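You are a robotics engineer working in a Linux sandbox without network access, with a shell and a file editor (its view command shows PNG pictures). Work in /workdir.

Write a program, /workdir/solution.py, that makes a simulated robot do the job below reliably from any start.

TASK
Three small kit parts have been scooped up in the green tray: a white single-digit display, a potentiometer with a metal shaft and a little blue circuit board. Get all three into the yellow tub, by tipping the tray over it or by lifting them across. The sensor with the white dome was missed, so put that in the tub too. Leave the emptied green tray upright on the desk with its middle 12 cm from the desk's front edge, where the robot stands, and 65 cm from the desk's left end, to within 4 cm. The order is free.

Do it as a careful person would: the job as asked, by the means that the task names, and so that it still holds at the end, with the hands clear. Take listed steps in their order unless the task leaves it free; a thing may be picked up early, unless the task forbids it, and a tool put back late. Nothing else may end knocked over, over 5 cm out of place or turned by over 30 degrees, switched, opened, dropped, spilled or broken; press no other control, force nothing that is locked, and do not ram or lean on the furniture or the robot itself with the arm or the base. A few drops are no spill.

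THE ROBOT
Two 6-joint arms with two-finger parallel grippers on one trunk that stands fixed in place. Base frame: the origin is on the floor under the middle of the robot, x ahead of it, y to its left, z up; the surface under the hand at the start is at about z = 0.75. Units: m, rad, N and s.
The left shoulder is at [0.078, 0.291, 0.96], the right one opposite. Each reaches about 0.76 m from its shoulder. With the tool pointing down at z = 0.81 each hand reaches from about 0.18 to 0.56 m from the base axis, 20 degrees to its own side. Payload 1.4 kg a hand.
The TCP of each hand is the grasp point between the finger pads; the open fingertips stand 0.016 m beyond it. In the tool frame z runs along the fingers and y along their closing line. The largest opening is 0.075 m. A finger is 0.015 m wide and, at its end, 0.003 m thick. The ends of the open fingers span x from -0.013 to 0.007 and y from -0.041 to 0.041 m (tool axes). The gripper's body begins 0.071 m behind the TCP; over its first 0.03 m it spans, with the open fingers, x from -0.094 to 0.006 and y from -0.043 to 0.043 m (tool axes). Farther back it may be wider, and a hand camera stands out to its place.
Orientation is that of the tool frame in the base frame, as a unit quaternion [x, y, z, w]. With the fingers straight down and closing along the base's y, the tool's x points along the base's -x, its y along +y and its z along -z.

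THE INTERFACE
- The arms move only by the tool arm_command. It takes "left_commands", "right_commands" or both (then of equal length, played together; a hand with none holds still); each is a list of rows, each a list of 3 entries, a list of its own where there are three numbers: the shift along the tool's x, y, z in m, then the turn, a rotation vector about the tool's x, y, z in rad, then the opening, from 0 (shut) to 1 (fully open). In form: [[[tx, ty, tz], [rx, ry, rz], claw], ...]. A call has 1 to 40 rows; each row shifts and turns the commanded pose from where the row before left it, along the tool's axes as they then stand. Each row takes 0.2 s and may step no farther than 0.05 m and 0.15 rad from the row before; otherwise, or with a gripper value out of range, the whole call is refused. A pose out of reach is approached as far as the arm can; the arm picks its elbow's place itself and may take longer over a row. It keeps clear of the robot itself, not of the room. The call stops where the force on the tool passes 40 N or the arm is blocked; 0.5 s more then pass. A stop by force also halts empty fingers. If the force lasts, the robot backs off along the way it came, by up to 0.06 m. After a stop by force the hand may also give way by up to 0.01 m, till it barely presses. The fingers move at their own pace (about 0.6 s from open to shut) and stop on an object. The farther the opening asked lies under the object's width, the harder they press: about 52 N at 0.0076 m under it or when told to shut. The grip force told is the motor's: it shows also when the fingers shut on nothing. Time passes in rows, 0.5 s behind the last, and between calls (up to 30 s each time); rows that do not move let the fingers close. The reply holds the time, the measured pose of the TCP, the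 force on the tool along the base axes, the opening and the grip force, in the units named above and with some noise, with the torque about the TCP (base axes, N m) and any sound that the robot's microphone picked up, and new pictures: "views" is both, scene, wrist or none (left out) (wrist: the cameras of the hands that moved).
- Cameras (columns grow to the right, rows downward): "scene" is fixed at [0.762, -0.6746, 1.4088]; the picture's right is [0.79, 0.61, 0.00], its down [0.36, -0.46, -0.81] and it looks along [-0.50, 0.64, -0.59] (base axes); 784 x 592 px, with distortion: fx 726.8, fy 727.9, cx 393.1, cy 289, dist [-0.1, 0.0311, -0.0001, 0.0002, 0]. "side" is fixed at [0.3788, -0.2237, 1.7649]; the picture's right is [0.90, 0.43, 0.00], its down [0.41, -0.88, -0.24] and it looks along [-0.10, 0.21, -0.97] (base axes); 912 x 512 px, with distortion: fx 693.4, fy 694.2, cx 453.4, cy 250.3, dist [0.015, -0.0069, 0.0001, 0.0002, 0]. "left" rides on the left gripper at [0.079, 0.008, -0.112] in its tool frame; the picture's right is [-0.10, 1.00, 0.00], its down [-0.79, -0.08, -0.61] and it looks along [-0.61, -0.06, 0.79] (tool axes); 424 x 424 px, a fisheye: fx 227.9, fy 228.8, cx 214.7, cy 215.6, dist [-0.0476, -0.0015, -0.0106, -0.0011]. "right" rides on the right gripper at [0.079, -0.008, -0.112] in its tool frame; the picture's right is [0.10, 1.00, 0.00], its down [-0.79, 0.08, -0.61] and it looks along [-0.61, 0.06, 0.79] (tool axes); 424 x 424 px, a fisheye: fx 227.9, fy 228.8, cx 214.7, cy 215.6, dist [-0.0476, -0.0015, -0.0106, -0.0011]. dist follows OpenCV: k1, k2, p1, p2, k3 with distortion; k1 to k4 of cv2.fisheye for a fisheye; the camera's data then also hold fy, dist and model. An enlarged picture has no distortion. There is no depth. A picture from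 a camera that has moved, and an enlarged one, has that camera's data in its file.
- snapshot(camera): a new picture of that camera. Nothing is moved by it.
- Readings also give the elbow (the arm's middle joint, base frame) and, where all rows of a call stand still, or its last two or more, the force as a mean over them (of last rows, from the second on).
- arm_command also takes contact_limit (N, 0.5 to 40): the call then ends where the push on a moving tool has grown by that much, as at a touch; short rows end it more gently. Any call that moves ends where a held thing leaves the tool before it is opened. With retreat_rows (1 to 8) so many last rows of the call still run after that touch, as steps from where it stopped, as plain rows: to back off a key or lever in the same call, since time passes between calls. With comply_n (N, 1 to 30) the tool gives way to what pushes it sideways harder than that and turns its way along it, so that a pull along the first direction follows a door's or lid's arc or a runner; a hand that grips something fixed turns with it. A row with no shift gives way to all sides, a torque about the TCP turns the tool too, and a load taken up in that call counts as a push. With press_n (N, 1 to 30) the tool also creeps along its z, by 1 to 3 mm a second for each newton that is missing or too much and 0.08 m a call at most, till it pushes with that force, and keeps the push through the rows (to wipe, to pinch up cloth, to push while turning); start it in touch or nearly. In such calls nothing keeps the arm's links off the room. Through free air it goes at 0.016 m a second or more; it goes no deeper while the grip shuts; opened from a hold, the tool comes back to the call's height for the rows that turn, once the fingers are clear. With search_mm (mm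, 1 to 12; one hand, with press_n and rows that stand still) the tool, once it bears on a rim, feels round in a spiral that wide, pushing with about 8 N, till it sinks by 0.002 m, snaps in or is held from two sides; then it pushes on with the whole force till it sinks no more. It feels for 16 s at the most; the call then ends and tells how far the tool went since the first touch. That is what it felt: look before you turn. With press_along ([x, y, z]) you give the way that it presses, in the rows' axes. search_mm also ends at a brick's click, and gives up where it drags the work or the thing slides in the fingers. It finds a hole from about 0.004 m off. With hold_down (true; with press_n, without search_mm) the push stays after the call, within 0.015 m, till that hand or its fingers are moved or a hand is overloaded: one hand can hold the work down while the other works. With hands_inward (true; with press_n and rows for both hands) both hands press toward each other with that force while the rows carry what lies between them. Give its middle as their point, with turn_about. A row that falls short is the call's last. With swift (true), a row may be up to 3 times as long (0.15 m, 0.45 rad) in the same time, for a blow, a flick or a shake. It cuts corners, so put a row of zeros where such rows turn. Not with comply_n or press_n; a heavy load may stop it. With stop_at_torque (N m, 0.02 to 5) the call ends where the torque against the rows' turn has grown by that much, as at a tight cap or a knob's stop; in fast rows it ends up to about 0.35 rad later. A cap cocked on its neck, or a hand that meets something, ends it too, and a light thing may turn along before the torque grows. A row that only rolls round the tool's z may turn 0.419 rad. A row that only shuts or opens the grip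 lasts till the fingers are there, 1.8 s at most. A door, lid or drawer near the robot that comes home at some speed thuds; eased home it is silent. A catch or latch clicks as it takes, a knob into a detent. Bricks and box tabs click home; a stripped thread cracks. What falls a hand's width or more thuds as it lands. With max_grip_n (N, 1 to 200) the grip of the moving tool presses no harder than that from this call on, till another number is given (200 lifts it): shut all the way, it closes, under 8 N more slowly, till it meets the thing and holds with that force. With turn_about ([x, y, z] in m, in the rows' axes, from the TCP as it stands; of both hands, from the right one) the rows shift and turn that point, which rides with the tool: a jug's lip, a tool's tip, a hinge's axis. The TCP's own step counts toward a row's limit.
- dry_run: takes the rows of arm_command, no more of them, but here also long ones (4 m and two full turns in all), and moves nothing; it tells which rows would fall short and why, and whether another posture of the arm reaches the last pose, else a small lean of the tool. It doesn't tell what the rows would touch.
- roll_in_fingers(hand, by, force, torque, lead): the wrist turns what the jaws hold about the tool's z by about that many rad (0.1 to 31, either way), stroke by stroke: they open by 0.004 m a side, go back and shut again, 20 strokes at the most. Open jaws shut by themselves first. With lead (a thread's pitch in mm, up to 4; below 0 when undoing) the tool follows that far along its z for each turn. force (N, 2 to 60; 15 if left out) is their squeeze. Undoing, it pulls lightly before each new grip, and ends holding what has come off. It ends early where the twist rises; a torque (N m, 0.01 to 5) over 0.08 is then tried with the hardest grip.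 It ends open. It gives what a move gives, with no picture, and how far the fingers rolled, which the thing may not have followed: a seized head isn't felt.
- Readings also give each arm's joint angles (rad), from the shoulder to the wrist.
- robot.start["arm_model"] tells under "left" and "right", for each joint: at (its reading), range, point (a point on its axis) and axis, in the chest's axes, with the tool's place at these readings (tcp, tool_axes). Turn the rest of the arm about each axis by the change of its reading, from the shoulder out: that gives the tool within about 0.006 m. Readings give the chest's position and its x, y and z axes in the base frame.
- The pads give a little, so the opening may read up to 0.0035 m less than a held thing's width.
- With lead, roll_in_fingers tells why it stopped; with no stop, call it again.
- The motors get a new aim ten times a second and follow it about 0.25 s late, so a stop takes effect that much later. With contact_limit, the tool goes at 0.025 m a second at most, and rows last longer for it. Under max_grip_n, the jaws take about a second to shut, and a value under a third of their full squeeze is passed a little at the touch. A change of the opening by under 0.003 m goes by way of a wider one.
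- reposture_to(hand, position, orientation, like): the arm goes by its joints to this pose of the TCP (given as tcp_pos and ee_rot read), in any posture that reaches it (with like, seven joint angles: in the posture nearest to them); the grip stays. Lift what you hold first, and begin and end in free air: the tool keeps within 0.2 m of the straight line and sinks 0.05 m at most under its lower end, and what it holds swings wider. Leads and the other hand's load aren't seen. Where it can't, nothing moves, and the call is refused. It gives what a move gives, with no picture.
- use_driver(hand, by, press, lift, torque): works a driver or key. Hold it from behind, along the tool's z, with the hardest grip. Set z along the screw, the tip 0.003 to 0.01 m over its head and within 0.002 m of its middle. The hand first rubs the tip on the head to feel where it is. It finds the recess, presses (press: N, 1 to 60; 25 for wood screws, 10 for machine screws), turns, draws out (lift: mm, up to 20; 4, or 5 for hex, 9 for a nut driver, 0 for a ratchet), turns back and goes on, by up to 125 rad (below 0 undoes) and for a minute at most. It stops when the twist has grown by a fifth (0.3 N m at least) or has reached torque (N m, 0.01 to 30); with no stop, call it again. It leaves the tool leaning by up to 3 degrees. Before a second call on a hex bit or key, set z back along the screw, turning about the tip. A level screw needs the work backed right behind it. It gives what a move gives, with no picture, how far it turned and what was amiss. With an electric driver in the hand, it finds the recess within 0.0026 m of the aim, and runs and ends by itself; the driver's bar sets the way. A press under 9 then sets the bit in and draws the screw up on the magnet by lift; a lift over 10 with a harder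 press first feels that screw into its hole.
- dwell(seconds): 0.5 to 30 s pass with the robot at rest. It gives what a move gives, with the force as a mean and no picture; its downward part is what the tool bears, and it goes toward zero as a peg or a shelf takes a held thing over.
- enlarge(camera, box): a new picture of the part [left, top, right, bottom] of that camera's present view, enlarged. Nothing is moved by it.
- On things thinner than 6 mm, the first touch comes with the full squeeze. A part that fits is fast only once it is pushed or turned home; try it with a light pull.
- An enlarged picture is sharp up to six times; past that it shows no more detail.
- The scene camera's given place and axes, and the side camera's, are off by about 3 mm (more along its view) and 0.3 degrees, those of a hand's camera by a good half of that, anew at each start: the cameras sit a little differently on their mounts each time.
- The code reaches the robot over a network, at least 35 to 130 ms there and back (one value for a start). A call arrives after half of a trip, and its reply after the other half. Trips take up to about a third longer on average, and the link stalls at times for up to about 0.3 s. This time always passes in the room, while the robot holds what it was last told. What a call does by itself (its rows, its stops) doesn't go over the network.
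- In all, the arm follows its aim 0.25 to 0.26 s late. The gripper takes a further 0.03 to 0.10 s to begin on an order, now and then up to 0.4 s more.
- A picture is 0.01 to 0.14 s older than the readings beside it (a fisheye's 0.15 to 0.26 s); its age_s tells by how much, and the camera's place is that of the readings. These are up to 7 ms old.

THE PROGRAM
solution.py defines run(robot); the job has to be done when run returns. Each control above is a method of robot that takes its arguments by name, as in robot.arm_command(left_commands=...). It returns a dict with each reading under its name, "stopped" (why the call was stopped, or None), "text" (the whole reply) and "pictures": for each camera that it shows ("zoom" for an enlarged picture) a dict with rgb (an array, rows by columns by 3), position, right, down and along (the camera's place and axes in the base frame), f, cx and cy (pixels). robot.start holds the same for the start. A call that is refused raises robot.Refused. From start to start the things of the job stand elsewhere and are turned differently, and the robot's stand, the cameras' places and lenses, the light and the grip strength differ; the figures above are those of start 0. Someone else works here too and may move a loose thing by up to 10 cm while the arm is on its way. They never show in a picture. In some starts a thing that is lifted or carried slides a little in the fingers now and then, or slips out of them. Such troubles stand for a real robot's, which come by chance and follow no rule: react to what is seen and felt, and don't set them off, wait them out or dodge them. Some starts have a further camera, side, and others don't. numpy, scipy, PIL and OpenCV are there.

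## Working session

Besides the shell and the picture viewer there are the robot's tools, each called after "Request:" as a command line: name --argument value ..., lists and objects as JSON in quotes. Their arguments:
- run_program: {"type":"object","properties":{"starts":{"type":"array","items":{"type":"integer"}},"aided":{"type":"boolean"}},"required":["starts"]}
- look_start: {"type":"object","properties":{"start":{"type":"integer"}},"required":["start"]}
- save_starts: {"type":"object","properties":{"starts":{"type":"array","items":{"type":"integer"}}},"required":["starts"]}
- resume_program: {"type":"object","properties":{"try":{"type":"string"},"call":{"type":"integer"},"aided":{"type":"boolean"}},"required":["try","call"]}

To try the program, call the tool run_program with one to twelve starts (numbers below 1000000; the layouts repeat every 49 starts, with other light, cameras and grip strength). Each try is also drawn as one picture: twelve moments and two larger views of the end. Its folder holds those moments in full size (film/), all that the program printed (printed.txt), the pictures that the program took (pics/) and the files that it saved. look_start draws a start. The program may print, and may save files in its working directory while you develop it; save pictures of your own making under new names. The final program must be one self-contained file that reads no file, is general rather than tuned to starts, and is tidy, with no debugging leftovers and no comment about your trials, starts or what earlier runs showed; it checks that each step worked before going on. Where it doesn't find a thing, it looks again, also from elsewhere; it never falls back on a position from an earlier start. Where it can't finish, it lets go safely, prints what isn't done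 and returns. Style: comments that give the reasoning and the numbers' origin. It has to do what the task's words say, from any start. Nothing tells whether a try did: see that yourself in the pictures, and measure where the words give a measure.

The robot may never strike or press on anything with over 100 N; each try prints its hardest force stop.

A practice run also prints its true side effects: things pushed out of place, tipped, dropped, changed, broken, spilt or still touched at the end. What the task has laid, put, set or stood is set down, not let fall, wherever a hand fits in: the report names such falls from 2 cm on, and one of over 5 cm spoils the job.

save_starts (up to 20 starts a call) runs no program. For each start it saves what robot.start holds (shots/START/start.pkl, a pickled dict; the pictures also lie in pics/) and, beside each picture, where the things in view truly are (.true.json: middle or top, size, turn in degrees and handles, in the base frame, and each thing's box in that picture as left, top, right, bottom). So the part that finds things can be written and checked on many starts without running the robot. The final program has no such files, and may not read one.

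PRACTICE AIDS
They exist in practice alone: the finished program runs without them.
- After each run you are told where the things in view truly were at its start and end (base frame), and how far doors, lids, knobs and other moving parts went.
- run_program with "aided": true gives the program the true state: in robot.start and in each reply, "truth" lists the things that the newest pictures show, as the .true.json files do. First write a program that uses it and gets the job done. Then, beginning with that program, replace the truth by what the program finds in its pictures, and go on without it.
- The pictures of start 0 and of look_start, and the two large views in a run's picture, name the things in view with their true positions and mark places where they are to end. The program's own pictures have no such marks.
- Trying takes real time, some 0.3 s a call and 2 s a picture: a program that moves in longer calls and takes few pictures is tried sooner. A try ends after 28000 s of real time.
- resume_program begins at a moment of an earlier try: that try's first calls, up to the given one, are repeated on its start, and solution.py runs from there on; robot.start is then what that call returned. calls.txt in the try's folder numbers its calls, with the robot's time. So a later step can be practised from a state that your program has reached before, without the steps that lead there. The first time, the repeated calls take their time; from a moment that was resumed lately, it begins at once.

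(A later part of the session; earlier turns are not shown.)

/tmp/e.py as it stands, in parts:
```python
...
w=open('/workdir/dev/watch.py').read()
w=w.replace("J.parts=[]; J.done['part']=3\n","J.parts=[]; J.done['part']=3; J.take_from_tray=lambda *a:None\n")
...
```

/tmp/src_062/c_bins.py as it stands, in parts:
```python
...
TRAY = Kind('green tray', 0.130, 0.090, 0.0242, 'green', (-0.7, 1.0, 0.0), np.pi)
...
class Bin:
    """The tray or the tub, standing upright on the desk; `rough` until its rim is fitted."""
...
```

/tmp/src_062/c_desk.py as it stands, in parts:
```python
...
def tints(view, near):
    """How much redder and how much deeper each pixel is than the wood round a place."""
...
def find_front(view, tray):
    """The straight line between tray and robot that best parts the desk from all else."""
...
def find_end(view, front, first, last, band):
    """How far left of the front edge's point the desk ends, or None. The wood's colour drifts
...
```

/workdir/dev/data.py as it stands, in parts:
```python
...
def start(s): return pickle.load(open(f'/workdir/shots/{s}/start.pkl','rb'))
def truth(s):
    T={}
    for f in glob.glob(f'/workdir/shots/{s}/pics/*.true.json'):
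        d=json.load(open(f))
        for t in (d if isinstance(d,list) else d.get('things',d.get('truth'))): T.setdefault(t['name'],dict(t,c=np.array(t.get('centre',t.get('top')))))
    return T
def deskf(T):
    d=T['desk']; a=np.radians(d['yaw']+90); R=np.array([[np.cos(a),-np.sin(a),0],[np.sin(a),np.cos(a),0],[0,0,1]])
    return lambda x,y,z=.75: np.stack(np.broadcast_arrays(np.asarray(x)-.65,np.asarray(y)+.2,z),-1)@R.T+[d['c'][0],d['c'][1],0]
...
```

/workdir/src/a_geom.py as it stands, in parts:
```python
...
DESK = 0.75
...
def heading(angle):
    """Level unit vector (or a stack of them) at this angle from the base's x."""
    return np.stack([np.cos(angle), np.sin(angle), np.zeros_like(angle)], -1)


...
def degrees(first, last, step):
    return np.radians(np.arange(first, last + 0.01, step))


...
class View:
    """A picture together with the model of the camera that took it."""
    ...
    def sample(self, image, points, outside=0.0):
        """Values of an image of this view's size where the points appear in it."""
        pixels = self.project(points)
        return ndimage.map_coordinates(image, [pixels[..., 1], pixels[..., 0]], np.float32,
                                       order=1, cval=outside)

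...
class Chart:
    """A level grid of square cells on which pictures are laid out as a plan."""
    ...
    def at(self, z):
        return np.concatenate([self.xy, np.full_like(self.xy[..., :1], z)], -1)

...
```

```bash
cd /workdir; cat src/c_desk.py; ls runs/062_start4020; ls runs/062_start4020/pics | head -80; sed -n 1,70p runs/062_start4020/calls.txt | cut -c1-160
```

```text
from c_bins import *


# ---------------------------------------------------------------- the desk and what lies on it

class Heap:
    """Things known by the cells that they cover and a height that they stay under."""

    def __init__(self, chart, covered, top):
        self.chart, self.top = chart, top
        self.level = np.clip(chart.depth(~covered) - chart.depth(covered), -1, 1)

    def distance(self, points):
        return extruded(self.chart.read(self.level, points, 1.0), points[..., 2] - self.top)


class Part(Heap):
    """A small loose thing, known by its outline and its shades. None is over 17 mm high."""

    # The least and the most room between it and each open finger.
    PLAY = 0.004, 0.007

    def __init__(self, chart, covered, floor, shade):
        super().__init__(chart, covered, floor + 0.017)
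        self.floor, self.area = floor, covered.sum() * chart.cell ** 2
        cells = chart.at(floor + 0.006)[covered]
        self.middle = cells.mean(0)
        # Each part is brightest where it is most solid: the display's body, the
        # potentiometer's can, the terminal block on the thin board.
        self.core = np.average(cells, 0, np.clip(shade[covered], 0.03, 1))
        # Their edges run square to each other, so four times their angle is alike for all.
        slopes = (ndimage.sobel(shade, 0) + 1j * ndimage.sobel(shade, 1))[chart.grow(covered, 0.002)]
        self.axes = rot(np.angle(np.sum(abs(slopes) ** 2 * np.exp(4j * np.angle(slopes)))) / 4 * UP)
        edge = covered & ~chart.grow(covered, -chart.cell)
        self.cloud = np.vstack([chart.at(floor + z)[edge] for z in (0.004, 0.008, 0.012)])


def find_parts(view, chart, floor, region):
    """Small things that stand out from the plain surface that fills most of a region."""
    points = chart.at(floor + 0.006)
    region = region & view.shows(points)
    if region.sum() < 100:
        return []
    colours = view.colours
    plans = [view.sample(image, points) for image in (colours.red, colours.blue, colours.shade)]
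    usual = [np.median(plan[region]) for plan in plans]
    red, blue, shade = (plan - middle for plan, middle in zip(plans, usual))
    tint = unit(np.array(usual[:2]))
    # At a thing's edges the light changes by over 12 % a millimetre; a sheen has no edges.
    busy = region & (ndimage.gaussian_gradient_magnitude(shade, 0.7) > 0.12)
    smooth = np.float32(region & ~ndimage.binary_fill_holes(chart.grow(chart.grow(busy, 0.005), -0.003)))

    def past_sheen(plan):
        sheen = ndimage.gaussian_filter(plan * smooth, 6) / (ndimage.gaussian_filter(smooth, 6) + 1e-3)
        return plan - np.maximum(sheen, 0)

    # Shade makes a surface darker and its tint deeper, so that is no sign of a thing. A
    # paler tint, another tint or more light are; the limits lie just past what stains show.
    odd = region & ((past_sheen(-red * tint[0] - blue * tint[1]) > 0.18) | (past_sheen(shade) > 0.33)
                    | (abs(red * tint[1] - blue * tint[0]) > 0.32))
    odd = ndimage.binary_fill_holes(chart.grow(chart.grow(odd, 0.002), -0.002))
    # Things that touch are told apart by their thick middles; pins and shafts are thin.
    groups = ndimage.label(odd)[0]
    depth = cv2.GaussianBlur(chart.depth(odd), (0, 0), 1.0)
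    cores = [core for core in chart.peaks(depth, 0.018, 8) if core[0] > 0.0025]
    if not cores:
        return []
    remoteness = [np.where(groups == groups[tuple(np.int32(chart.index(place).round()))],
                           np.linalg.norm(chart.xy - place, axis=-1) - radius, 1.0)
                  for radius, place in cores]
    nearest, claimed = np.argmin(remoteness, 0), np.min(remoteness, 0) < 0.02
    return [Part(chart, claimed & (nearest == index), floor, shade) for index in range(len(cores))]


def open_floor(view, container):
    """A chart round a bin, and the cells of its floor that no wall hides."""
    chart = Chart(container.middle, 0.09, 0.001)
    points = chart.at(DESK + WALL + 0.006)
    mouth = view.on_plane(view.project(points), container.middle[2])
    return chart, np.maximum(container.outside(points), container.outside(mouth) + 0.001) < -WALL


def parts_in_tray(view, tray):
    chart, region = open_floor(view, tray)
    return find_parts(view, chart, DESK + WALL, region)


def filling(view, tub):
    """How much (m^2) of the tub's floor is covered."""
    chart, region = open_floor(view, tub)
    points = chart.at(DESK + WALL + 0.006)
    covered = view.sample(np.float32(view.colours.yellow), points) < 0.5
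    return np.sum(covered & region & view.shows(points)) * chart.cell ** 2


class Ground:
    """Where pictures have shown bare desk, and where the one high thing near the work, a
    whitish kit box. All else is taken for the mat and the flat packs that lie on it."""

    PACKS, BOX = DESK + 0.013, DESK + 0.039

    def __init__(self):
        self.bare = np.zeros(WORKSPACE.xy.shape[:2], bool)
        self.box = np.zeros_like(self.bare, np.uint8)

    def add(self, view):
        colours, grow = view.colours, WORKSPACE.grow
        wood = np.float32(colours.wood | colours.green | colours.yellow)
        bare = (view.sample(wood, WORKSPACE.at(DESK)) > 0.5) & view.shows(WORKSPACE.at(DESK))
        self.bare |= grow(grow(bare, -0.015), 0.015)

    def add_box(self, view):
        """The box stands where a wide patch is white both at its foot and at its rim."""
        colours, grow = view.colours, WORKSPACE.grow
        bright = colours.light > 1.45 * np.median(colours.light[colours.wood])
        white = np.float32(ndimage.binary_fill_holes(colours.grey & bright))
        box = np.all([view.sample(white, WORKSPACE.at(z)) > 0.5 for z in (DESK, self.BOX)], 0)
        patches, count = ndimage.label(grow(grow(box & ~self.bare, -0.03), 0.03))
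        for index in range(1, count + 1):
            corners = cv2.boxPoints(cv2.minAreaRect(np.argwhere(patches.T == index)))
            cv2.fillConvexPoly(self.box, np.int32(corners * 16), 1, shift=4)

    def behind_box(self, eye):
        """A place on the desk just beyond the box, as seen from `eye`, or None."""
        cells = WORKSPACE.at(DESK)[(self.box > 0) & ~self.bare]
        if not len(cells):
            return None
        middle = np.median(cells, 0)
        return middle + 0.15 * unit((middle - eye) * [1, 1, 0])

    @staticmethod
    def lay_out(view, bins):
        """A picture's colours as plans of the desk, and the cells that no bin hides."""
        clear, colours = view.shows(WORKSPACE.at(DESK)), view.colours
        for known in bins:
            clear &= ~WORKSPACE.grow(known.silhouette(view, WORKSPACE, DESK + 0.008), 0.004)
        return np.array([view.sample(ndimage.gaussian_filter(image, 1.0), WORKSPACE.at(DESK + 0.008))
                         for image in (colours.red, colours.blue, colours.shade)]), clear

    def newcomers(self, view, bins, before=None):
        """Places of small things that lie on what was bare wood, or that an earlier picture
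        from the same camera, laid out in `before`, did not show."""
        points, grow = WORKSPACE.at(DESK + 0.008), WORKSPACE.grow
        new, clear = self.lay_out(view, bins)

        def patches(mask):
            return grow(grow(grow(mask & clear, 0.003), -0.006), 0.003)

        odd = patches(view.sample(np.float32(view.colours.wood), points) < 0.5)
        # Seen from aslant, high things reach out over bare wood, but never apart from their feet.
        odd &= ~ndimage.binary_propagation(odd & ~self.bare, mask=odd)
        if before:
            # Where a thing was taken away the picture has changed too, but nothing stands out.
            around = ndimage.median_filter(new, footprint=[np.pad(np.zeros((15, 15)), 1, constant_values=1)])
            odd |= patches(before[1] & (np.linalg.norm([new - before[0], new - around], axis=1).min(0) > 0.3))
        groups, count = ndimage.label(odd)
        # The things cover 2 to 8 cm^2, and look up to three times as large from aslant.
        return [points[groups == index].mean(0) for index in range(1, count + 1)
                if 1e-4 < np.sum(groups == index) * WORKSPACE.cell ** 2 < 25e-4]

    def heaps(self, free, thing=None):
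        """The packs and the box, but for the cells known to be free and for the room round
        a thing that is to be taken."""
        grow = WORKSPACE.grow
        box = Heap(WORKSPACE, grow(self.box, 0.003) & ~self.bare, self.BOX)
        if thing is not None:
            free = free | (np.linalg.norm(WORKSPACE.xy - thing.middle[:2], axis=-1) < 0.035)
            # From afar the box is placed only to about 12 mm. It is taken to be that much
            # nearer, but no nearer than the corners of the largest thing, 22 mm from its middle.
            box.level -= min(0.012, WORKSPACE.read(box.level, thing.middle[None])[0] - 0.022)
        return [Heap(WORKSPACE, grow(grow(~self.bare & ~free, -0.009), 0.009), self.PACKS), box]


class Edge(namedtuple('Edge', 'inward point length')):
    """The desk's front edge: the heading that leads from it onto the desk, a point on it,
    and the length (m) over which it showed."""

    def at(self, inward, left):
        return (self.point + np.multiply.outer(inward, heading(self.inward))
                + np.multiply.outer(left, heading(self.inward + np.pi / 2)))


def tints(view, near):
    """How much redder and how much deeper each pixel is than the wood round a place."""
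    colours = view.colours
    red, blue = (ndimage.gaussian_filter(image, 1.0) for image in (colours.red, colours.blue))
    around = Chart(near, 0.15, 0.004).at(DESK)
    around = around[view.sample(np.float32(colours.wood), around) > 0.9]
    if len(around) < 50:
        return np.zeros_like(red), np.zeros_like(red)
    usual = np.median([view.sample(red, around), view.sample(blue, around)], 1)
    tint = unit(usual)
    return blue * tint[0] - red * tint[1], (red - usual[0]) * tint[0] + (blue - usual[1]) * tint[1]


def drop(profile, band):
    """By how much the mean over a band falls at each place along the first axis."""
    return ndimage.correlate1d(profile, np.repeat([1, 0, -1], [band, 1, band]) / band, 0)


def find_front(view, tray):
    """The straight line between tray and robot that best parts the desk from all else."""
    redder, deeper = tints(view, tray.middle)
    # Floor and walls are yellower than the desk by 0.06 to 0.1, and the robot is far paler.
    desk = np.clip((redder + 0.07) / 0.06, 0, 1) * np.clip((deeper + 0.25) / 0.1, 0, 1)
    back, along = np.arange(0.02, 0.6, 0.003)[:, None], np.arange(-0.6, 0.6, 0.012)[:, None]

    def edge(inward):
        feet = np.r_[tray.middle[:2], DESK] - back * heading(inward)
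        points = feet[:, None] + along * heading(inward + np.pi / 2)
        seen = ndimage.minimum_filter1d(view.shows(points), 17, 0, mode='constant')
        lengths = 0.012 * (drop(view.sample(desk, points), 8) * seen).sum(1)
        return Edge(inward, feet[lengths.argmax()], lengths.max())

    rough = max(map(edge, degrees(-72, 72, 4)), key=lambda one: one.length)
    return max(map(edge, rough.inward + degrees(-3, 3, 0.5)), key=lambda one: one.length)


def find_end(view, front, first, last, band):
    """How far left of the front edge's point the desk ends, or None. The wood's colour drifts
    with the light, so the end is the first change within `band` along the bare front strip."""
    left = np.arange(first, last, 0.003)
    points = front.at(np.arange(0.02, 0.19, 0.005), left[:, None])
    redder, deeper = tints(view, front.at(0.15, first - 0.1))
    # Beyond the end all is yellower, paler and lighter; together that makes 4 or more.
    wooden = view.sample(redder / 0.02 + deeper / 0.05 - view.colours.shade / 0.08, points)
    hiding = ndimage.binary_dilation(view.colours.green | view.colours.yellow | (view.hand > 0), iterations=4)
    seen = view.shows(points) & (view.sample(np.float32(hiding), points) < 0.5)
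    seen &= seen.sum(1, keepdims=True) >= 10
    steps = round(band / 0.003)
    falls = np.nan_to_num(drop(np.ma.median(np.ma.array(wooden, mask=~seen), 1).filled(np.nan), steps))
    ends = left[(falls > 3) & (falls == ndimage.maximum_filter1d(falls, 2 * steps - 1))]
    return ends[0] if len(ends) else None
calls.txt
film
film.png
pics
printed.txt
solution.py
000_left.json
000_left.png
000_right.json
000_right.png
000_scene.json
000_scene.png
000_side.json
000_side.png
004_side.json
004_side.png
005_scene.json
005_scene.png
006_zoom.json
006_zoom.png
007_zoom.json
007_zoom.png
008_side.json
008_side.png
009_scene.json
009_scene.png
010_zoom.json
010_zoom.png
011_zoom.json
011_zoom.png
014_zoom.json
014_zoom.png
019_zoom.json
019_zoom.png
021_left.json
021_left.png
025_zoom.json
025_zoom.png
027_left.json
027_left.png
030_side.json
030_side.png
031_scene.json
031_scene.png
032_zoom.json
032_zoom.png
033_zoom.json
033_zoom.png
037_left.json
037_left.png
039_left.json
039_left.png
043_zoom.json
043_zoom.png
047_left.json
047_left.png
049_left.json
049_left.png
053_zoom.json
053_zoom.png
057_left.json
057_left.png
059_left.json
059_left.png
063_zoom.json
063_zoom.png
067_left.json
067_left.png
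069_left.json
069_left.png
073_zoom.json
073_zoom.png
077_left.json
077_left.png
079_left.json
079_left.png
083_zoom.json
083_zoom.png
086_side.json
086_side.png
087_scene.json
087_scene.png
088_zoom.json
088_zoom.png
089_zoom.json
089_zoom.png
1 3.7 s arm_command
2 7.0 s arm_command
3 7.2 s snapshot
4 7.3 s snapshot
5 9.1 s enlarge
6 9.7 s enlarge
7 10.5 s snapshot
8 10.7 s snapshot
9 12.3 s enlarge
10 12.9 s enlarge
11 14.6 s arm_command
12 15.7 s dwell
13 15.8 s enlarge
14 21.1 s arm_command
15 22.2 s dwell
16 22.3 s enlarge
17 24.1 s dwell
18 24.2 s snapshot
19 27.4 s arm_command
20 28.5 s dwell
21 28.6 s enlarge
22 30.2 s dwell
23 30.4 s snapshot
24 36.1 s arm_command
25 36.2 s snapshot
26 36.4 s snapshot
27 38.0 s enlarge
28 38.6 s enlarge
29 43.7 s arm_command
30 44.8 s dwell
31 44.9 s snapshot
32 46.9 s dwell
33 47.0 s snapshot
34 52.5 s arm_command
35 53.6 s dwell
36 53.7 s enlarge
37 58.8 s arm_command
38 59.9 s dwell
39 60.0 s snapshot
40 63.0 s dwell
41 63.2 s snapshot
42 68.2 s arm_command
43 69.3 s dwell
44 69.5 s enlarge
45 75.3 s arm_command
46 76.4 s dwell
47 76.5 s snapshot
48 79.1 s dwell
49 79.2 s snapshot
50 85.0 s arm_command
51 86.2 s dwell
52 86.3 s enlarge
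53 90.8 s arm_command
54 91.9 s dwell
55 92.0 s snapshot
56 94.8 s dwell
57 95.0 s snapshot
58 99.7 s arm_command
59 100.8 s dwell
60 101.0 s enlarge
61 106.3 s arm_command
62 107.4 s dwell
63 107.5 s snapshot
64 109.2 s dwell
65 109.3 s snapshot
66 114.8 s arm_command
67 115.9 s dwell
68 116.0 s enlarge
69 121.5 s arm_command
70 121.6 s snapshot
```

View /workdir/runs/062_start4020/film.png

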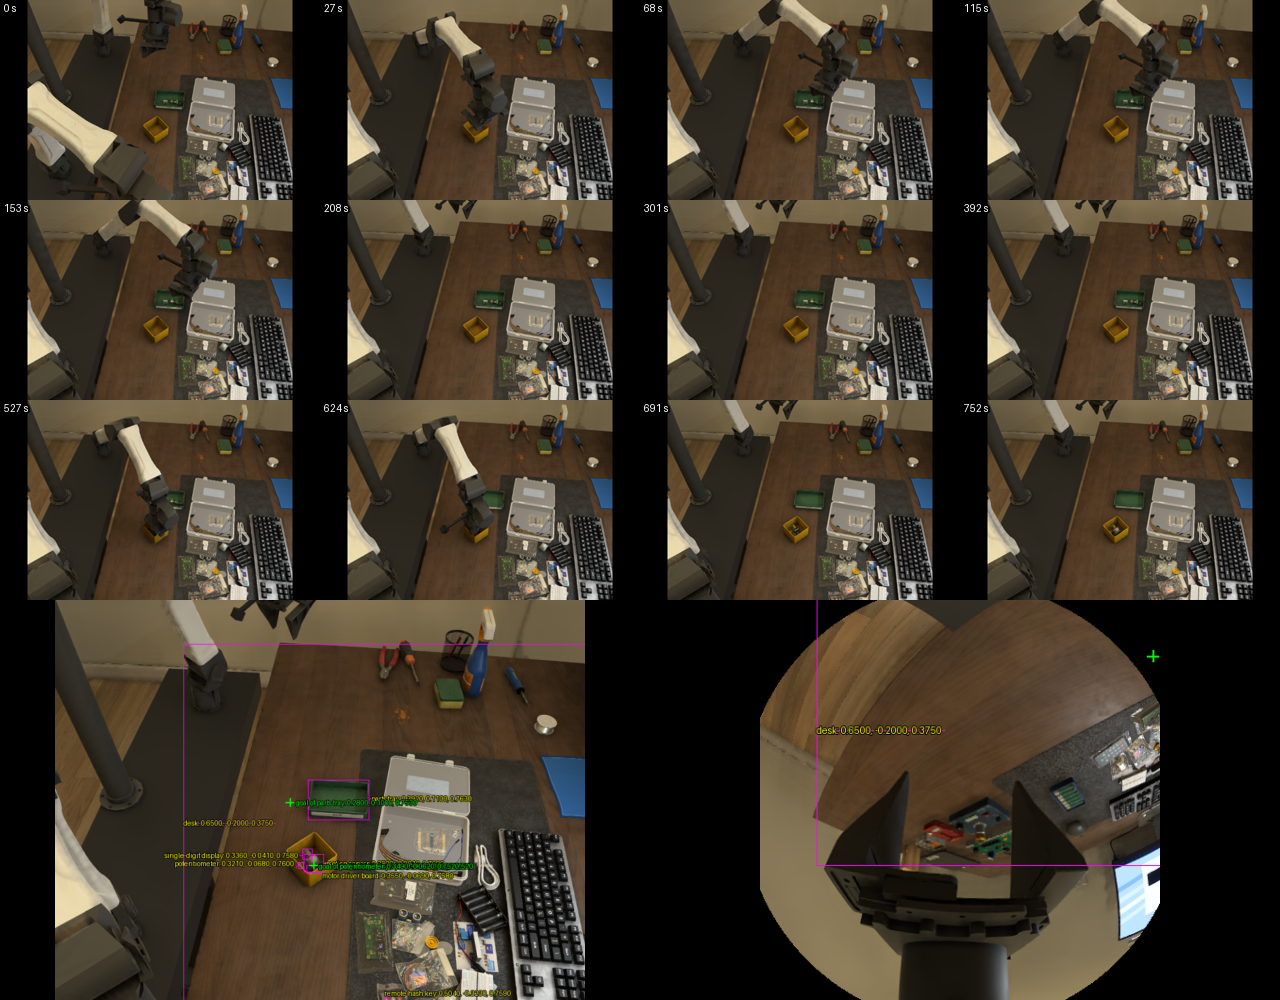

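```bash
cd /workdir; python - <<'E'
from PIL import Image
d='runs/062_start4020/pics/'
ims=[Image.open(d+n+'_left.png').convert('RGB') for n in('039','049','059','069','079','037')]
W=Image.new('RGB',(424*3,424*2))
for i,m in enumerate(ims): W.paste(m,(424*(i%3),424*(i//3)))
W.save('/tmp/m.png')
E
cat dev/data.py dev/goal.py; grep -l find_end dev/*.py; sed -n 95,289p src/a_geom.py
```

```text
import sys,json,pickle,glob; sys.path.insert(0,'/workdir/src'); sys.path.insert(0,'/workdir/dev')
import numpy as np,cv2
from mont import mont
np.set_printoptions(suppress=True,linewidth=200,precision=4)
def start(s): return pickle.load(open(f'/workdir/shots/{s}/start.pkl','rb'))
def truth(s):
    T={}
    for f in glob.glob(f'/workdir/shots/{s}/pics/*.true.json'):
        d=json.load(open(f))
        for t in (d if isinstance(d,list) else d.get('things',d.get('truth'))): T.setdefault(t['name'],dict(t,c=np.array(t.get('centre',t.get('top')))))
    return T
def deskf(T):
    d=T['desk']; a=np.radians(d['yaw']+90); R=np.array([[np.cos(a),-np.sin(a),0],[np.sin(a),np.cos(a),0],[0,0,1]])
    return lambda x,y,z=.75: np.stack(np.broadcast_arrays(np.asarray(x)-.65,np.asarray(y)+.2,z),-1)@R.T+[d['c'][0],d['c'][1],0]
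def logs(pattern,tag=''):
    from a_geom import View
    for f in sorted(glob.glob(f'/workdir/runs/{pattern}/log.pkl')):
        for e in pickle.load(open(f,'rb')):
            if e['tag'].startswith(tag):
                v=View.__new__(View); v.__dict__.update(e['view']); v.rgb=cv2.imdecode(e['png'],1); v.hand=cv2.imdecode(e['hand'],0).astype(np.float32) if 'hand' in e else np.zeros(v.rgb.shape[:2],np.float32); e['v']=v; e['run']=f.split('/')[-2]; yield e
from watch import *
def run(robot):
    S=Spy(robot,side=False); J=Job(S); T=S.T; instrument(S,J); mm=lambda x:(np.asarray(x)*1000).round()
    try:
        J.step(); J.find_goal()
        D=deskf(T); yaw=np.radians(T['desk']['yaw']+90); off=J.bins[TRAY].middle-T['parts tray']['c']; R=rot(UP*yaw)
        print('goal err',mm((J.goal-D(.28,.1))@R)[:2],'tray err',mm(off@R)[:2],*[mm((d-D(.28,.1))@R)[:2] if d[2]==.75 else d for d in J.dbg])
    except Exception: S.note(traceback.format_exc()); print('CRASH',traceback.format_exc()[-100:])
    dump()
dev/f_job_old.py
dev/t46.py
dev/t60.py
dev/t97.py
dev/watch.py

def past_beam(eye, points):
    """Whether the lines of sight to points on the desk pass the beam by 1 cm."""
    rays = (eye - points) / (eye - points)[..., 2:]
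    return np.all([robot_distance(points + rays * (z - points[..., 2:])) > 0.01
                   for z in (0.80, 0.83, 0.86)], 0)


class View:
    """A picture together with the model of the camera that took it."""

    def __init__(self, picture):
        self.rgb = picture['rgb']
        self.position = np.array(picture['position'], float)
        u, _, vt = np.linalg.svd([picture['right'], picture['down'], picture['along']])
        self.axes = u @ vt
        self.focal = np.array([picture['f'], picture.get('fy', picture['f'])])
        self.centre = np.array([picture['cx'], picture['cy']])
        self.fisheye = picture.get('model') == 'fisheye'
        k = list(picture.get('dist', np.zeros(5)))
        # The tangential terms (0.0002 at most) move no pixel by more than 0.2.
        radial = k[:4] if self.fisheye else [k[0], k[1], k[4]]
        self.lens = np.poly1d(radial[::-1] + [1.0])
        self.size = np.array(self.rgb.shape[1::-1])
        self.hand = np.zeros(self.rgb.shape[:2], np.float32)

    def project(self, points):
        """Pixels of base-frame points; far outside the picture for unseen ones."""
        local = (np.asarray(points) - self.position) @ self.axes.T
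        sideways = np.hypot(local[..., 0], local[..., 1]) + 1e-12
        angle = np.arctan2(sideways, local[..., 2])
        radius = angle if self.fisheye else np.tan(np.minimum(angle, 1.4))
        scale = radius * self.lens(radius ** 2) / sideways
        pixels = self.centre + self.focal * local[..., :2] * scale[..., None]
        # The fisheye's image circle ends near 1.03 rad from its axis.
        return np.where((angle < (1.03 if self.fisheye else 1.4))[..., None], pixels, -1e4)

    def rays(self, pixels):
        flat = (np.asarray(pixels, float) - self.centre) / self.focal
        bent = np.linalg.norm(flat, axis=-1, keepdims=True) + 1e-12
        radius = bent
        for _ in range(8):
            radius = bent / self.lens(radius ** 2)
        angle = radius if self.fisheye else np.arctan(radius)
        return np.concatenate([flat / bent * np.sin(angle), np.cos(angle)], -1) @ self.axes

    def on_plane(self, pixels, z):
        """Where the pixels' rays meet the level plane at height z."""
        rays = self.rays(pixels)
        return self.position + rays * (z - self.position[2]) / np.minimum(rays[..., 2:], -0.02)

    def shows(self, points):
        """Whether points are in the picture, behind neither the hand nor the beam."""
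        return (self.sample(self.hand, points, outside=1.0) < 0.1) & past_beam(self.position, points)

    def sample(self, image, points, outside=0.0):
        """Values of an image of this view's size where the points appear in it."""
        pixels = self.project(points)
        return ndimage.map_coordinates(image, [pixels[..., 1], pixels[..., 0]], np.float32,
                                       order=1, cval=outside)

    def box_around(self, point, radius):
        """The part of the picture that holds a ball of this radius."""
        ball = point + radius * np.vstack([self.axes, -self.axes])
        pixels = self.project(ball[self.project(ball)[:, 0] > -1e3])
        if len(pixels) < 3:
            return None
        low = np.clip(pixels.min(0), 0, self.size).astype(int)
        high = np.clip(pixels.max(0), 0, self.size).astype(int)
        return [*low.tolist(), *high.tolist()] if min(high - low) >= 12 else None

    def move(self, turn, shift, pivot):
        """Turn the camera about a pivot and shift it, to correct its given place."""
        self.position = pivot + turn @ (self.position - pivot) + shift
        self.axes = self.axes @ turn.T

    @cached_property
    def colours(self):
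        return Colours(self.rgb)


def take_picture(robot, camera, box=None):
    if box:
        return View(robot.enlarge(camera=camera, box=box)['pictures']['zoom'])
    return View(robot.snapshot(camera=camera)['pictures'][camera])


class Colours:
    """A picture's colours as logarithmic ratios, which shade leaves almost alone."""

    def __init__(self, rgb):
        # The small offset keeps the grain of black pixels from counting as colour.
        self.rgb = cv2.GaussianBlur(rgb, (0, 0), 0.8).astype(np.float32) + 2
        red, green, blue = np.moveaxis(self.rgb, -1, 0)
        self.light = self.rgb.max(-1)
        self.shade = np.log(self.rgb.mean(-1) + 6)
        self.red, self.blue = np.log(red / green), np.log(blue / green)
        # (red, blue) is near (-0.3, -0.4) on the tray, (0.4, -1 or less) on the tub,
        # (0.3, -0.4) on wood and (0, -0.1) on white things, each give or take 0.13.
        # The limits lie between these.
        lit = self.light > 14
        self.green = lit & (self.red < -0.12) & (self.blue < -0.18)
        self.yellow = lit & (self.red > 0.15) & (self.blue < -0.72)
        self.wood = lit & (self.red > 0.17) & (self.blue < -0.2) & ~self.yellow
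        self.grey = (abs(self.red) < 0.17) & (abs(self.blue + 0.09) < 0.2)


class Outline:
    """Points on a thing's edges, as offsets from its middle, that are turned and shifted
    until they lie on the edges of a picture. `leeway` is the likely size of that motion."""

    def __init__(self, view, middle, arms, normals, tangents, leeway):
        self.view, self.middle, self.leeway = view, middle, np.array(leeway)
        self.arms, self.normals, self.tangents = arms, normals, tangents
        self.motion = np.zeros(6)

    def placed(self, offsets, motion=None):
        motion = self.motion if motion is None else motion
        return self.middle + motion[3:] + offsets @ rot(motion[:3]).T

    def profiles(self, image, reach, outward):
        """The image across each edge, `reach` to either side of a line moved `outward`."""
        across = np.linspace(-reach, reach, 61)[:, None] + outward
        return self.view.sample(image, self.placed(self.arms[:, None] + self.normals[:, None] * across), np.nan)

    def snap(self, strength, reach, least):
        """Move to where each profile is strongest. Tells by how much (m) each point misses."""
        view, strength = self.view, np.nan_to_num(strength)
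        peak, last = strength.argmax(1), strength.shape[1] - 1
        found = (strength.max(1) > least) & (peak > 0) & (peak < last)
        misses = np.full(len(peak), np.inf)
        if found.sum() < 20:
            return misses
        on_edge = self.arms[found] + self.normals[found] * reach * (2 * peak[found, None] / last - 1)
        seen = view.project(self.placed(on_edge))
        square = unit(view.project(self.placed(on_edge + 0.001 * self.tangents[found])) - seen)[:, ::-1] * [1, -1]
        pixel = np.linalg.norm(self.middle - view.position) / view.focal[0]

        def misfit(motion):
            off = dot(view.project(self.placed(self.arms[found], motion)) - seen, square) * pixel
            return np.r_[off, 0.0001 * motion / self.leeway]

        fit = least_squares(misfit, self.motion, loss='cauchy', f_scale=max(0.0001, reach / 15),
                            x_scale=self.leeway, max_nfev=6)
        self.motion, misses[found] = fit.x, abs(fit.fun[:-6])
        return misses


class Chart:
    """A level grid of square cells on which pictures are laid out as a plan."""

    def __init__(self, middle, half, cell):
        self.cell = cell
        self.corner = np.asarray(middle)[:2] - half
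        counts = np.round(2 * np.broadcast_to(half, 2) / cell).astype(int) + 1
        self.xy = self.corner + cell * np.moveaxis(np.indices(counts), 0, -1)

    def at(self, z):
        return np.concatenate([self.xy, np.full_like(self.xy[..., :1], z)], -1)

    def index(self, points):
        return (np.asarray(points)[..., :2] - self.corner) / self.cell

    def read(self, plan, points, outside=0.0):
        return ndimage.map_coordinates(plan, np.moveaxis(self.index(points), -1, 0), np.float32,
                                       order=1, cval=outside)

    def disc(self, radius):
        size = 2 * int(round(radius / self.cell)) + 1
        return cv2.getStructuringElement(cv2.MORPH_ELLIPSE, (size, size))

    def grow(self, mask, radius):
        """A mask widened by `radius`, or narrowed if that is negative."""
        change = cv2.dilate if radius > 0 else cv2.erode
        return change(mask.astype(np.uint8), self.disc(abs(radius))) > 0

    def depth(self, mask):
        """How far each cell lies within the mask."""
        return self.cell * cv2.distanceTransform(mask.astype(np.uint8), cv2.DIST_L2, 5)

    def peaks(self, plan, apart, count):
        """The highest local maxima, as (value, place)."""
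        top = (plan == cv2.dilate(plan, self.disc(apart / 2))) & (plan > 0)
        found = []
        for value, place in sorted(zip(plan[top], self.xy[top]), key=lambda peak: -peak[0]):
            if all(np.linalg.norm(place - other) > apart for _, other in found):
                found.append((value, place))
            if len(found) == count:
                break
        return found


# All of the desk that either hand can reach, with a margin.
WORKSPACE = Chart((0.48, -0.05), np.array([0.40, 0.75]), 0.003)
```

View /tmp/m.png

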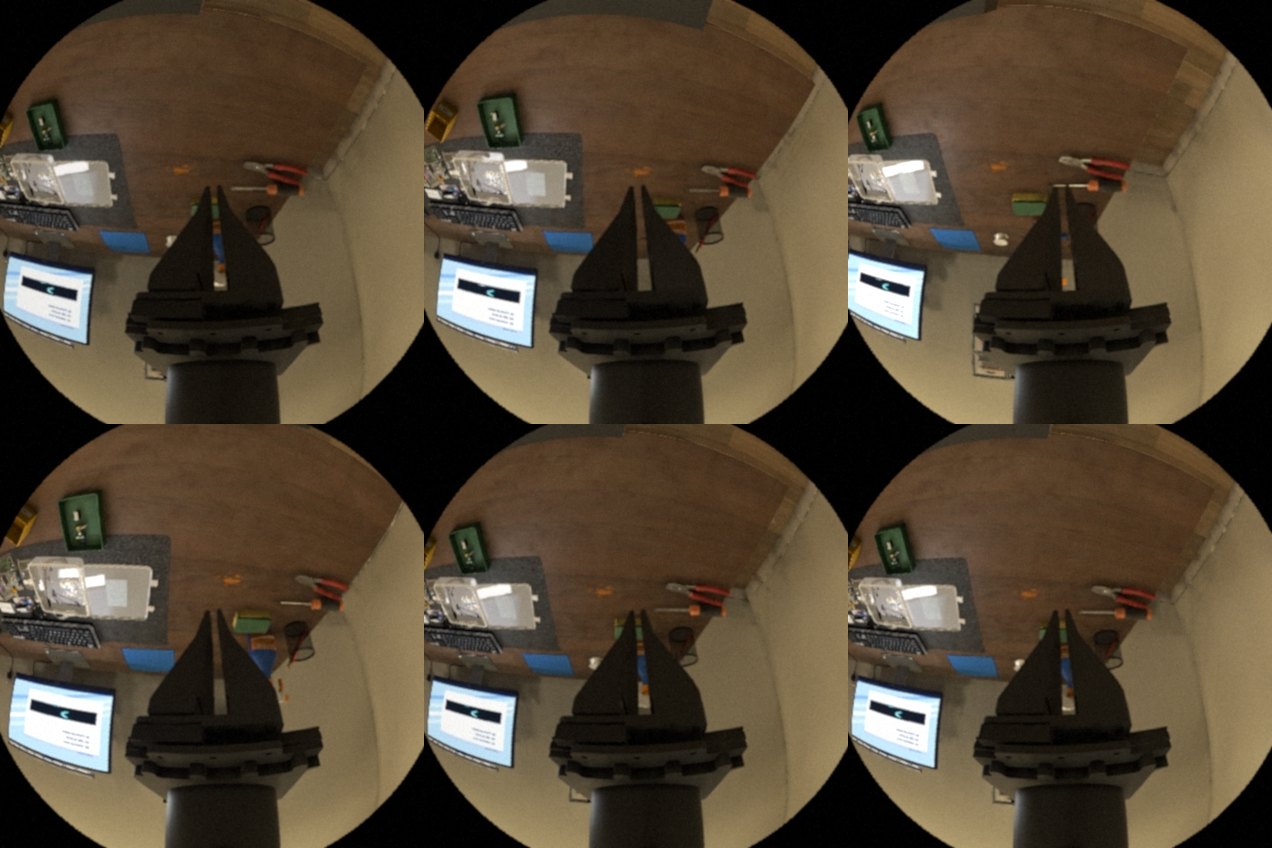

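```bash
cd /workdir; cat runs/062_start4020/pics/039_left.json; echo; cat > dev/t111.py <<'E'
from data import *
from c_desk import *
def load(p):
    d=json.load(open(p+'.json')); d['rgb']=cv2.imread(p+'.png')[...,::-1].copy(); return View(d)
if __name__=='__main__':
  tray=Bin(TRAY,np.array([.392,.11,.775]),0.0)
  for n in('030_side','031_scene','039_left','049_left','059_left','069_left'):
    v=load('/workdir/runs/062_start4020/pics/'+n)
    f=find_front(v,tray); print(n,f)
    if 'left' in n: print('   end',find_end(v,f,.15,1.2,.018))
E
cd dev; python t111.py; cat t97.py t46.py
```

```text
{"position": [0.1426, 0.4339, 1.1295], "right": [-0.2065, 0.9783, 0.0164], "down": [0.5295, 0.0977, 0.8426], "along": [0.8227, 0.1827, -0.5382], "f": 227.9, "cx": 214.7, "cy": 215.6, "fy": 228.8, "dist": [-0.0476, -0.0015, -0.0106, -0.0011], "model": "fisheye", "age_s": 0.182}
030_side Edge(inward=np.float64(0.5323254218582705), point=array([-0.0776, -0.1666,  0.75  ]), length=np.float32(0.12436732))
031_scene Edge(inward=np.float64(-1.117010721276371), point=array([0.1478, 0.6106, 0.75  ]), length=np.float32(0.12108643))
039_left Edge(inward=np.float64(0.06981317007977318), point=array([0.1895, 0.0958, 0.75  ]), length=np.float32(0.16018504))
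   end 0.6390000000000005
049_left Edge(inward=np.float64(-1.2740903539558606), point=array([0.3116, 0.373 , 0.75  ]), length=np.float32(0.23823574))
   end None
059_left Edge(inward=np.float64(-0.9075712110370514), point=array([0.123 , 0.4544, 0.75  ]), length=np.float32(0.14114194))
   end 0.6240000000000004
069_left Edge(inward=np.float64(-1.3089969389957472), point=array([0.2517, 0.6335, 0.75  ]), length=np.float32(0.26660392))
   end 0.29700000000000015
from data import *
from d_plan import *
import c_desk
def profile(view,front,first,last,step=.003):
    left=np.arange(first,last,step); points=front.at(np.arange(.02,.19,.005),left[:,None])
    redder,deeper=tints(view,front.at(.15,first-.1))
    seen=view.shows(points); seen&=seen.sum(1,keepdims=True)>=10
    f=lambda im:np.ma.median(np.ma.array(view.sample(im,points),mask=~seen),1).filled(np.nan)
    return left,f(redder)/.02,f(deeper)/.05,-f(view.colours.shade)/.08
if __name__=='__main__':
  for e in logs('0[345]*','endzoom'):
    if 'desk' not in e['T']: continue
    D=deskf(e['T']); a=np.radians(e['T']['desk']['yaw']+90); front=Edge(a,D(.16,.1),1); v=e['v']
    end=find_end(v,front,.59,.71); left,r,d,s=profile(v,front,.59,.71); w=r+d+s
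    fine=np.nan_to_num(drop(w,3)); pk=left[(fine>1.5)&(fine==ndimage.maximum_filter1d(fine,5))]
    print(e['run'],e['n'],end and round((end-.65)*1000),[(round((p-.65)*1000),round(float(fine[left==p][0]),1)) for p in pk],flush=True)
from data import *
from c_desk import *
import c_desk
for e in logs(sys.argv[1],'wide left'):
    v=e['v']
    if v.position[2]<1.1: continue
    D=deskf(e['T']); yaw=np.radians(e['T']['desk']['yaw']+90)
    d0=c_desk.drop; keep=[]
    c_desk.drop=lambda p,b:(keep.append(d0(p,b)),keep[-1])[1]
    x=find_end(v,Edge(yaw,D(.16,.1),1)); c_desk.drop=d0; f=np.nan_to_num(keep[0]); L=np.arange(.15,1.2,.003)
    print(e['run'],e['n'],x and round((x-.65)*1000),'noise %.1f'%f[L<.6].max(),'peak %.1f'%f[abs(L-.65)<.03].max())
```

```bash
cd /workdir/dev; cat > t112.py <<'E'
from t111 import *
tray=Bin(TRAY,np.array([.392,.11,.775]),0.0)
rows=[]
for n in('030_side','031_scene','039_left'):
    v=load('/workdir/runs/062_start4020/pics/'+n)
    r,d=tints(v,tray.middle)
    desk = np.clip((r + 0.07) / 0.06, 0, 1) * np.clip((d + 0.25) / 0.1, 0, 1)
    g=lambda im:cv2.cvtColor(np.uint8(np.clip(im,0,1)*255),cv2.COLOR_GRAY2RGB)
    ims=[np.uint8(np.clip(v.rgb*1.6,0,255)),g(.5+r*4),g(.5+d*1.5),g(desk)]
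    rows.append(np.hstack([cv2.resize(i,(400,300),interpolation=cv2.INTER_AREA) for i in ims]))
    c=v.colours
    around = Chart(tray.middle, 0.15, 0.004).at(DESK); w=v.sample(np.float32(c.wood),around)>.9
    print(n,w.sum(),np.median([v.sample(c.red,around[w]),v.sample(c.blue,around[w])],1))
cv2.imwrite('/tmp/m.png',np.vstack(rows)[...,::-1])
E
python t112.py
```

```text
030_side 2870 [ 0.3237 -0.422 ]
031_scene 2538 [ 0.3176 -0.4356]
039_left 1805 [ 0.2936 -0.3651]
```

View /tmp/m.png

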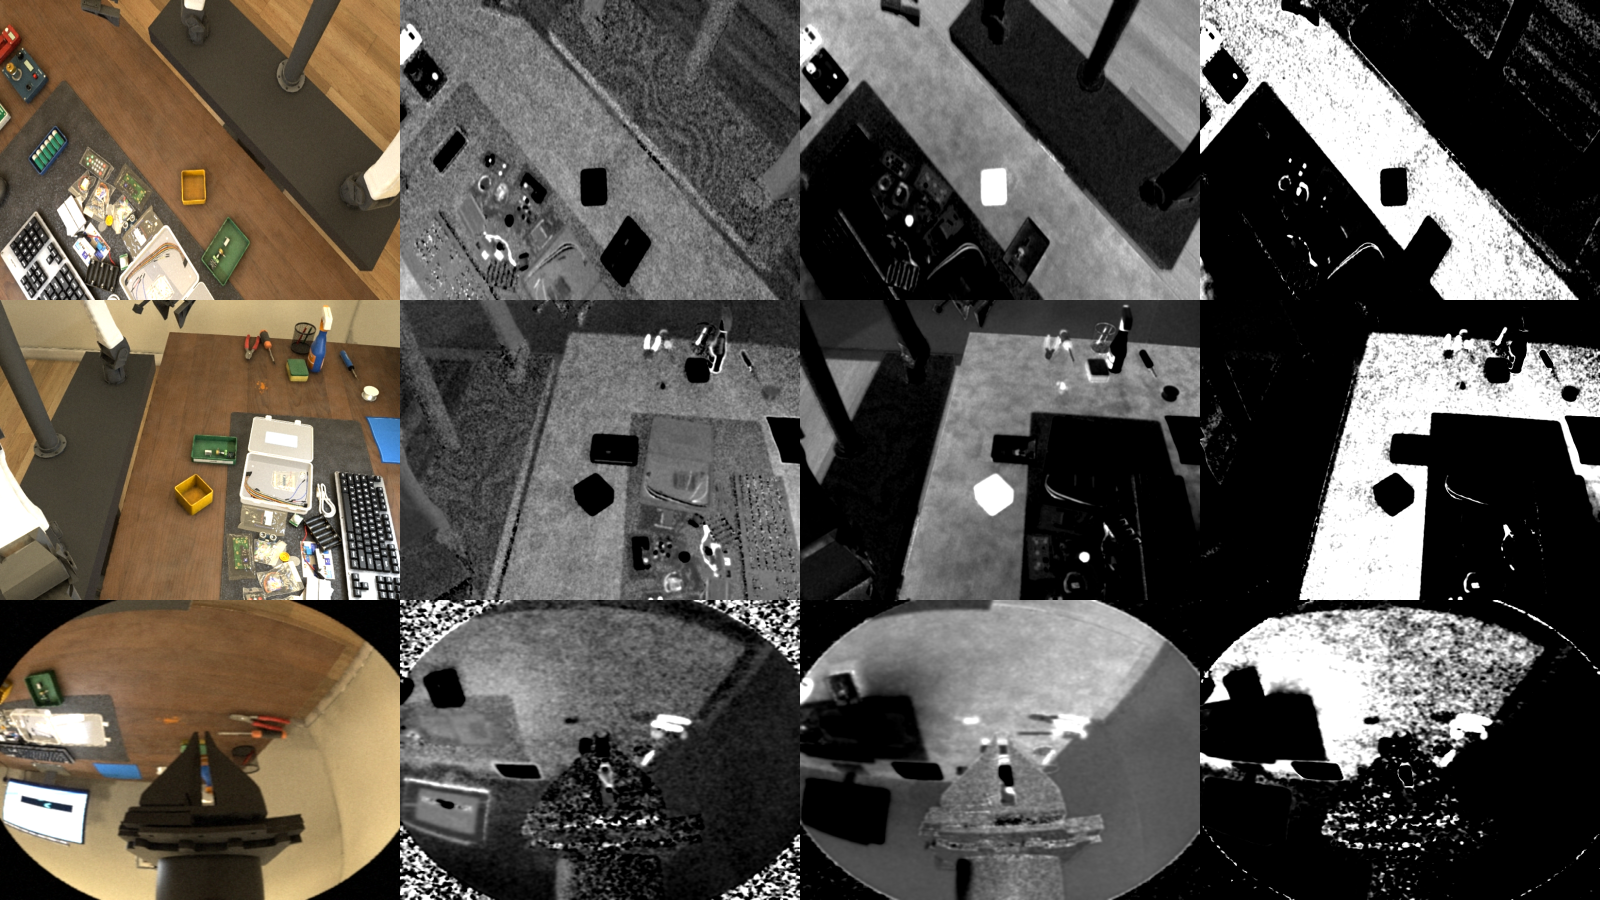

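```bash
cd /workdir/dev; sed -n 70,100p ../src/a_geom.py; nproc; cat > t113.py <<'E'
from data import *
from c_desk import *
import os
from multiprocessing import Pool
def one(s):
    S=start(s);T=truth(s); D=deskf(T); a=np.radians(T['desk']['yaw']+90)
    t=T['parts tray']; tray=Bin(TRAY,np.r_[t['c'][:2],.775],np.radians(t['yaw']))
    out=[]
    for n in('scene','side'):
        v=View(S['pictures'][n]); f=find_front(v,tray)
        out+=[f.length,np.degrees(f.inward-a),1000*((D(.16,.1)-f.point)@heading(f.inward))]
    return s,T['desk']['c'][0],T['desk']['c'][1],*out
if __name__=='__main__':
    ss=sorted(int(x) for x in os.listdir('/workdir/shots'))
    with Pool(4) as p: R=np.array(p.map(one,ss))
    np.save(sys.argv[1],R)
    np.set_printoptions(precision=2,threshold=10000)
    bad=(R[:,3]<.45)|(abs(R[:,4])>1.5)|(abs(R[:,5])>10)
    print(R[bad]); print(len(R),bad.sum())
    for k in(3,6): print('len',np.percentile(R[:,k],[0,5,50]),'ang',np.percentile(abs(R[:,k+1]),[50,95,100]),'off',np.percentile(R[:,k+2],[0,5,50,95,100]))
E
time OMP_NUM_THREADS=1 python t113.py /tmp/f_old.npy
```

```text
    heading `yaw`, then rolled about its fingers. With no roll the closing line is
    level and the camera trails behind the heading."""
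    angles = np.stack(np.broadcast_arrays(yaw, np.pi - np.asarray(tilt), roll), -1)
    return Rotation.from_euler('ZYZ', angles).as_matrix()


def box_distance(offsets, half):
    """Distance from a rectangle or a box round the origin, negative within it."""
    beyond = abs(offsets) - half
    return np.linalg.norm(np.maximum(beyond, 0), axis=-1) + np.minimum(beyond.max(-1), 0)


def extruded(level, above):
    """Distance from an upright solid, given that from its outline and that over its top."""
    return (np.hypot(np.maximum(level, 0), np.maximum(above, 0))
            + np.minimum(np.maximum(level, above), 0))


def robot_distance(points):
    """Distance from the beam across the robot's front and from the shoulders on it, as
    pictures of the robot show them."""
    beam = box_distance(points - [0.05, 0.0, 0.83], [0.12, 0.425, 0.03])
    level = np.hypot(points[..., 0] - 0.06, abs(points[..., 1]) - 0.3) - 0.052
    return np.minimum(beam, extruded(level, points[..., 2] - 1.12))


def past_beam(eye, points):
    """Whether the lines of sight to points on the desk pass the beam by 1 cm."""
    rays = (eye - points) / (eye - points)[..., 2:]
    return np.all([robot_distance(points + rays * (z - points[..., 2:])) > 0.01
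                   for z in (0.80, 0.83, 0.86)], 0)
2
[[   1.      0.75   -0.15    0.87   -0.5   -10.9     0.57    0.      1.  ]
 [  12.      0.6    -0.39    0.44    0.     -4.91    0.52    0.      1.09]
 [  14.      0.42   -0.57    0.51    0.    -10.91    0.38    0.      1.09]
 [  16.      0.35   -0.57    0.35   -1.     -1.69    0.15   -1.5  -139.55]
 [  17.      0.65   -0.15    0.75    0.    -11.      0.1   -75.     41.61]
 [  18.      0.39   -0.6     0.32   -1.      3.59    0.31   -0.5     0.48]
 [  22.      0.7    -0.1     0.95    0.    -12.      0.6     0.     -0.  ]
 [  26.      0.75   -0.15    0.39    0.5    -5.08    0.85    0.     -2.  ]
 [  28.      0.39   -0.6     0.16   21.5    10.01    0.62    0.     -5.61]
 [  30.      0.7    -0.15    0.78    0.    -14.      0.71   -0.5    -4.9 ]
 [  32.      0.75   -0.2     0.51    4.     -5.13    0.5     0.      1.  ]
 [  33.      0.39   -0.53    0.34   -0.5    -5.52    0.39   -0.5     0.48]
 [  35.      0.65   -0.15    0.63    0.    -11.      0.14    4.    -35.13]
 [  36.      0.39   -0.6     0.33    0.5    -5.69    0.43    0.      0.39]
 [  37.      0.65   -0.2     1.01   -0.5   -13.9     0.12  -50.    -25.47]
 [  39.      0.39   -0.6     0.37    0.5    -5.69    0.33   -1.      0.59]
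 [  41.      0.42   -0.57    0.39    1.     -2.05    0.33    0.5     1.01]
 [  47.      0.75   -0.15    0.84   -0.5   -10.9     0.46   -0.5    -1.9 ]
 [  59.      0.65   -0.1     0.35    0.    -12.      0.17  -27.5   150.94]
 [ 100.      0.65   -0.2     0.42    0.    -11.      0.11   74.     48.44]
 [ 102.      0.7    -0.2     0.82   -0.5   -10.9     0.52    0.5     0.92]
 [ 104.      0.39   -0.6     0.39    0.5     3.31    0.31   -0.5     3.48]
 [ 110.      0.6    -0.39    0.31    1.      0.95    0.59    0.      1.09]
 [ 111.      0.7    -0.15    0.84   -0.5   -10.9     0.68   -0.5     1.1 ]
 [ 112.      0.42   -0.57    0.26    0.     -7.91    0.32    0.     -4.91]
 [ 115.      0.65   -0.15    0.51    0.    -11.      0.19  -56.     24.56]
 [ 116.      0.39   -0.6     0.38    0.5    -8.69    0.24   -0.5     0.48]
 [ 117.      0.7    -0.15    0.61   -0.5   -10.9     0.58    0.     -5.  ]
 [ 118.      0.6    -0.39    0.24    1.5     6.21    0.32    0.5     0.31]
 [ 119.      0.42   -0.57    0.36    0.     -1.91    0.17    0.5   -91.99]
 [ 124.      0.75   -0.15    0.35    0.5    -2.08    0.63   -0.5    -1.9 ]
 [ 125.      0.65   -0.2     0.45    0.    -11.      0.18  -51.5   -26.6 ]
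 [ 127.      0.6    -0.32    0.29    1.      6.25    0.53    0.      0.39]
 [ 131.      0.39   -0.53    0.27    0.      0.39    0.19   18.    -54.23]
 [ 133.      0.65   -0.15    0.43    0.    -11.      0.14  -51.5   -35.6 ]
 [ 134.      0.39   -0.6     0.36   -1.      3.59    0.19    1.      0.25]
 [ 136.      0.7    -0.15    0.13   37.5   366.85    0.72    0.     -2.  ]
 [ 139.      0.42   -0.57    0.25   33.     -0.17    0.5     0.     -4.91]
 [ 140.      0.65   -0.2     0.39   -4.    -87.74    0.18    8.    -82.13]
 [ 143.      0.75   -0.15    0.5     0.5   -17.08    0.49    0.     -2.  ]
 [ 146.      0.6    -0.39    0.34    0.     -4.91    0.52    0.      1.09]
 [ 151.      0.7    -0.2     1.08    0.    -11.      0.73    0.     -2.  ]]
120 42
len [0.13 0.28 0.71] ang [ 0.    1.02 37.5 ] off [-87.74 -11.05  -2.61   6.21 366.85]
len [0.09 0.12 0.5 ] ang [ 0.   64.07 75.  ] off [-186.96  -38.12   -0.    114.83  340.21]
real	2m19.757s
user	4m27.272s
sys	0m2.313s
```

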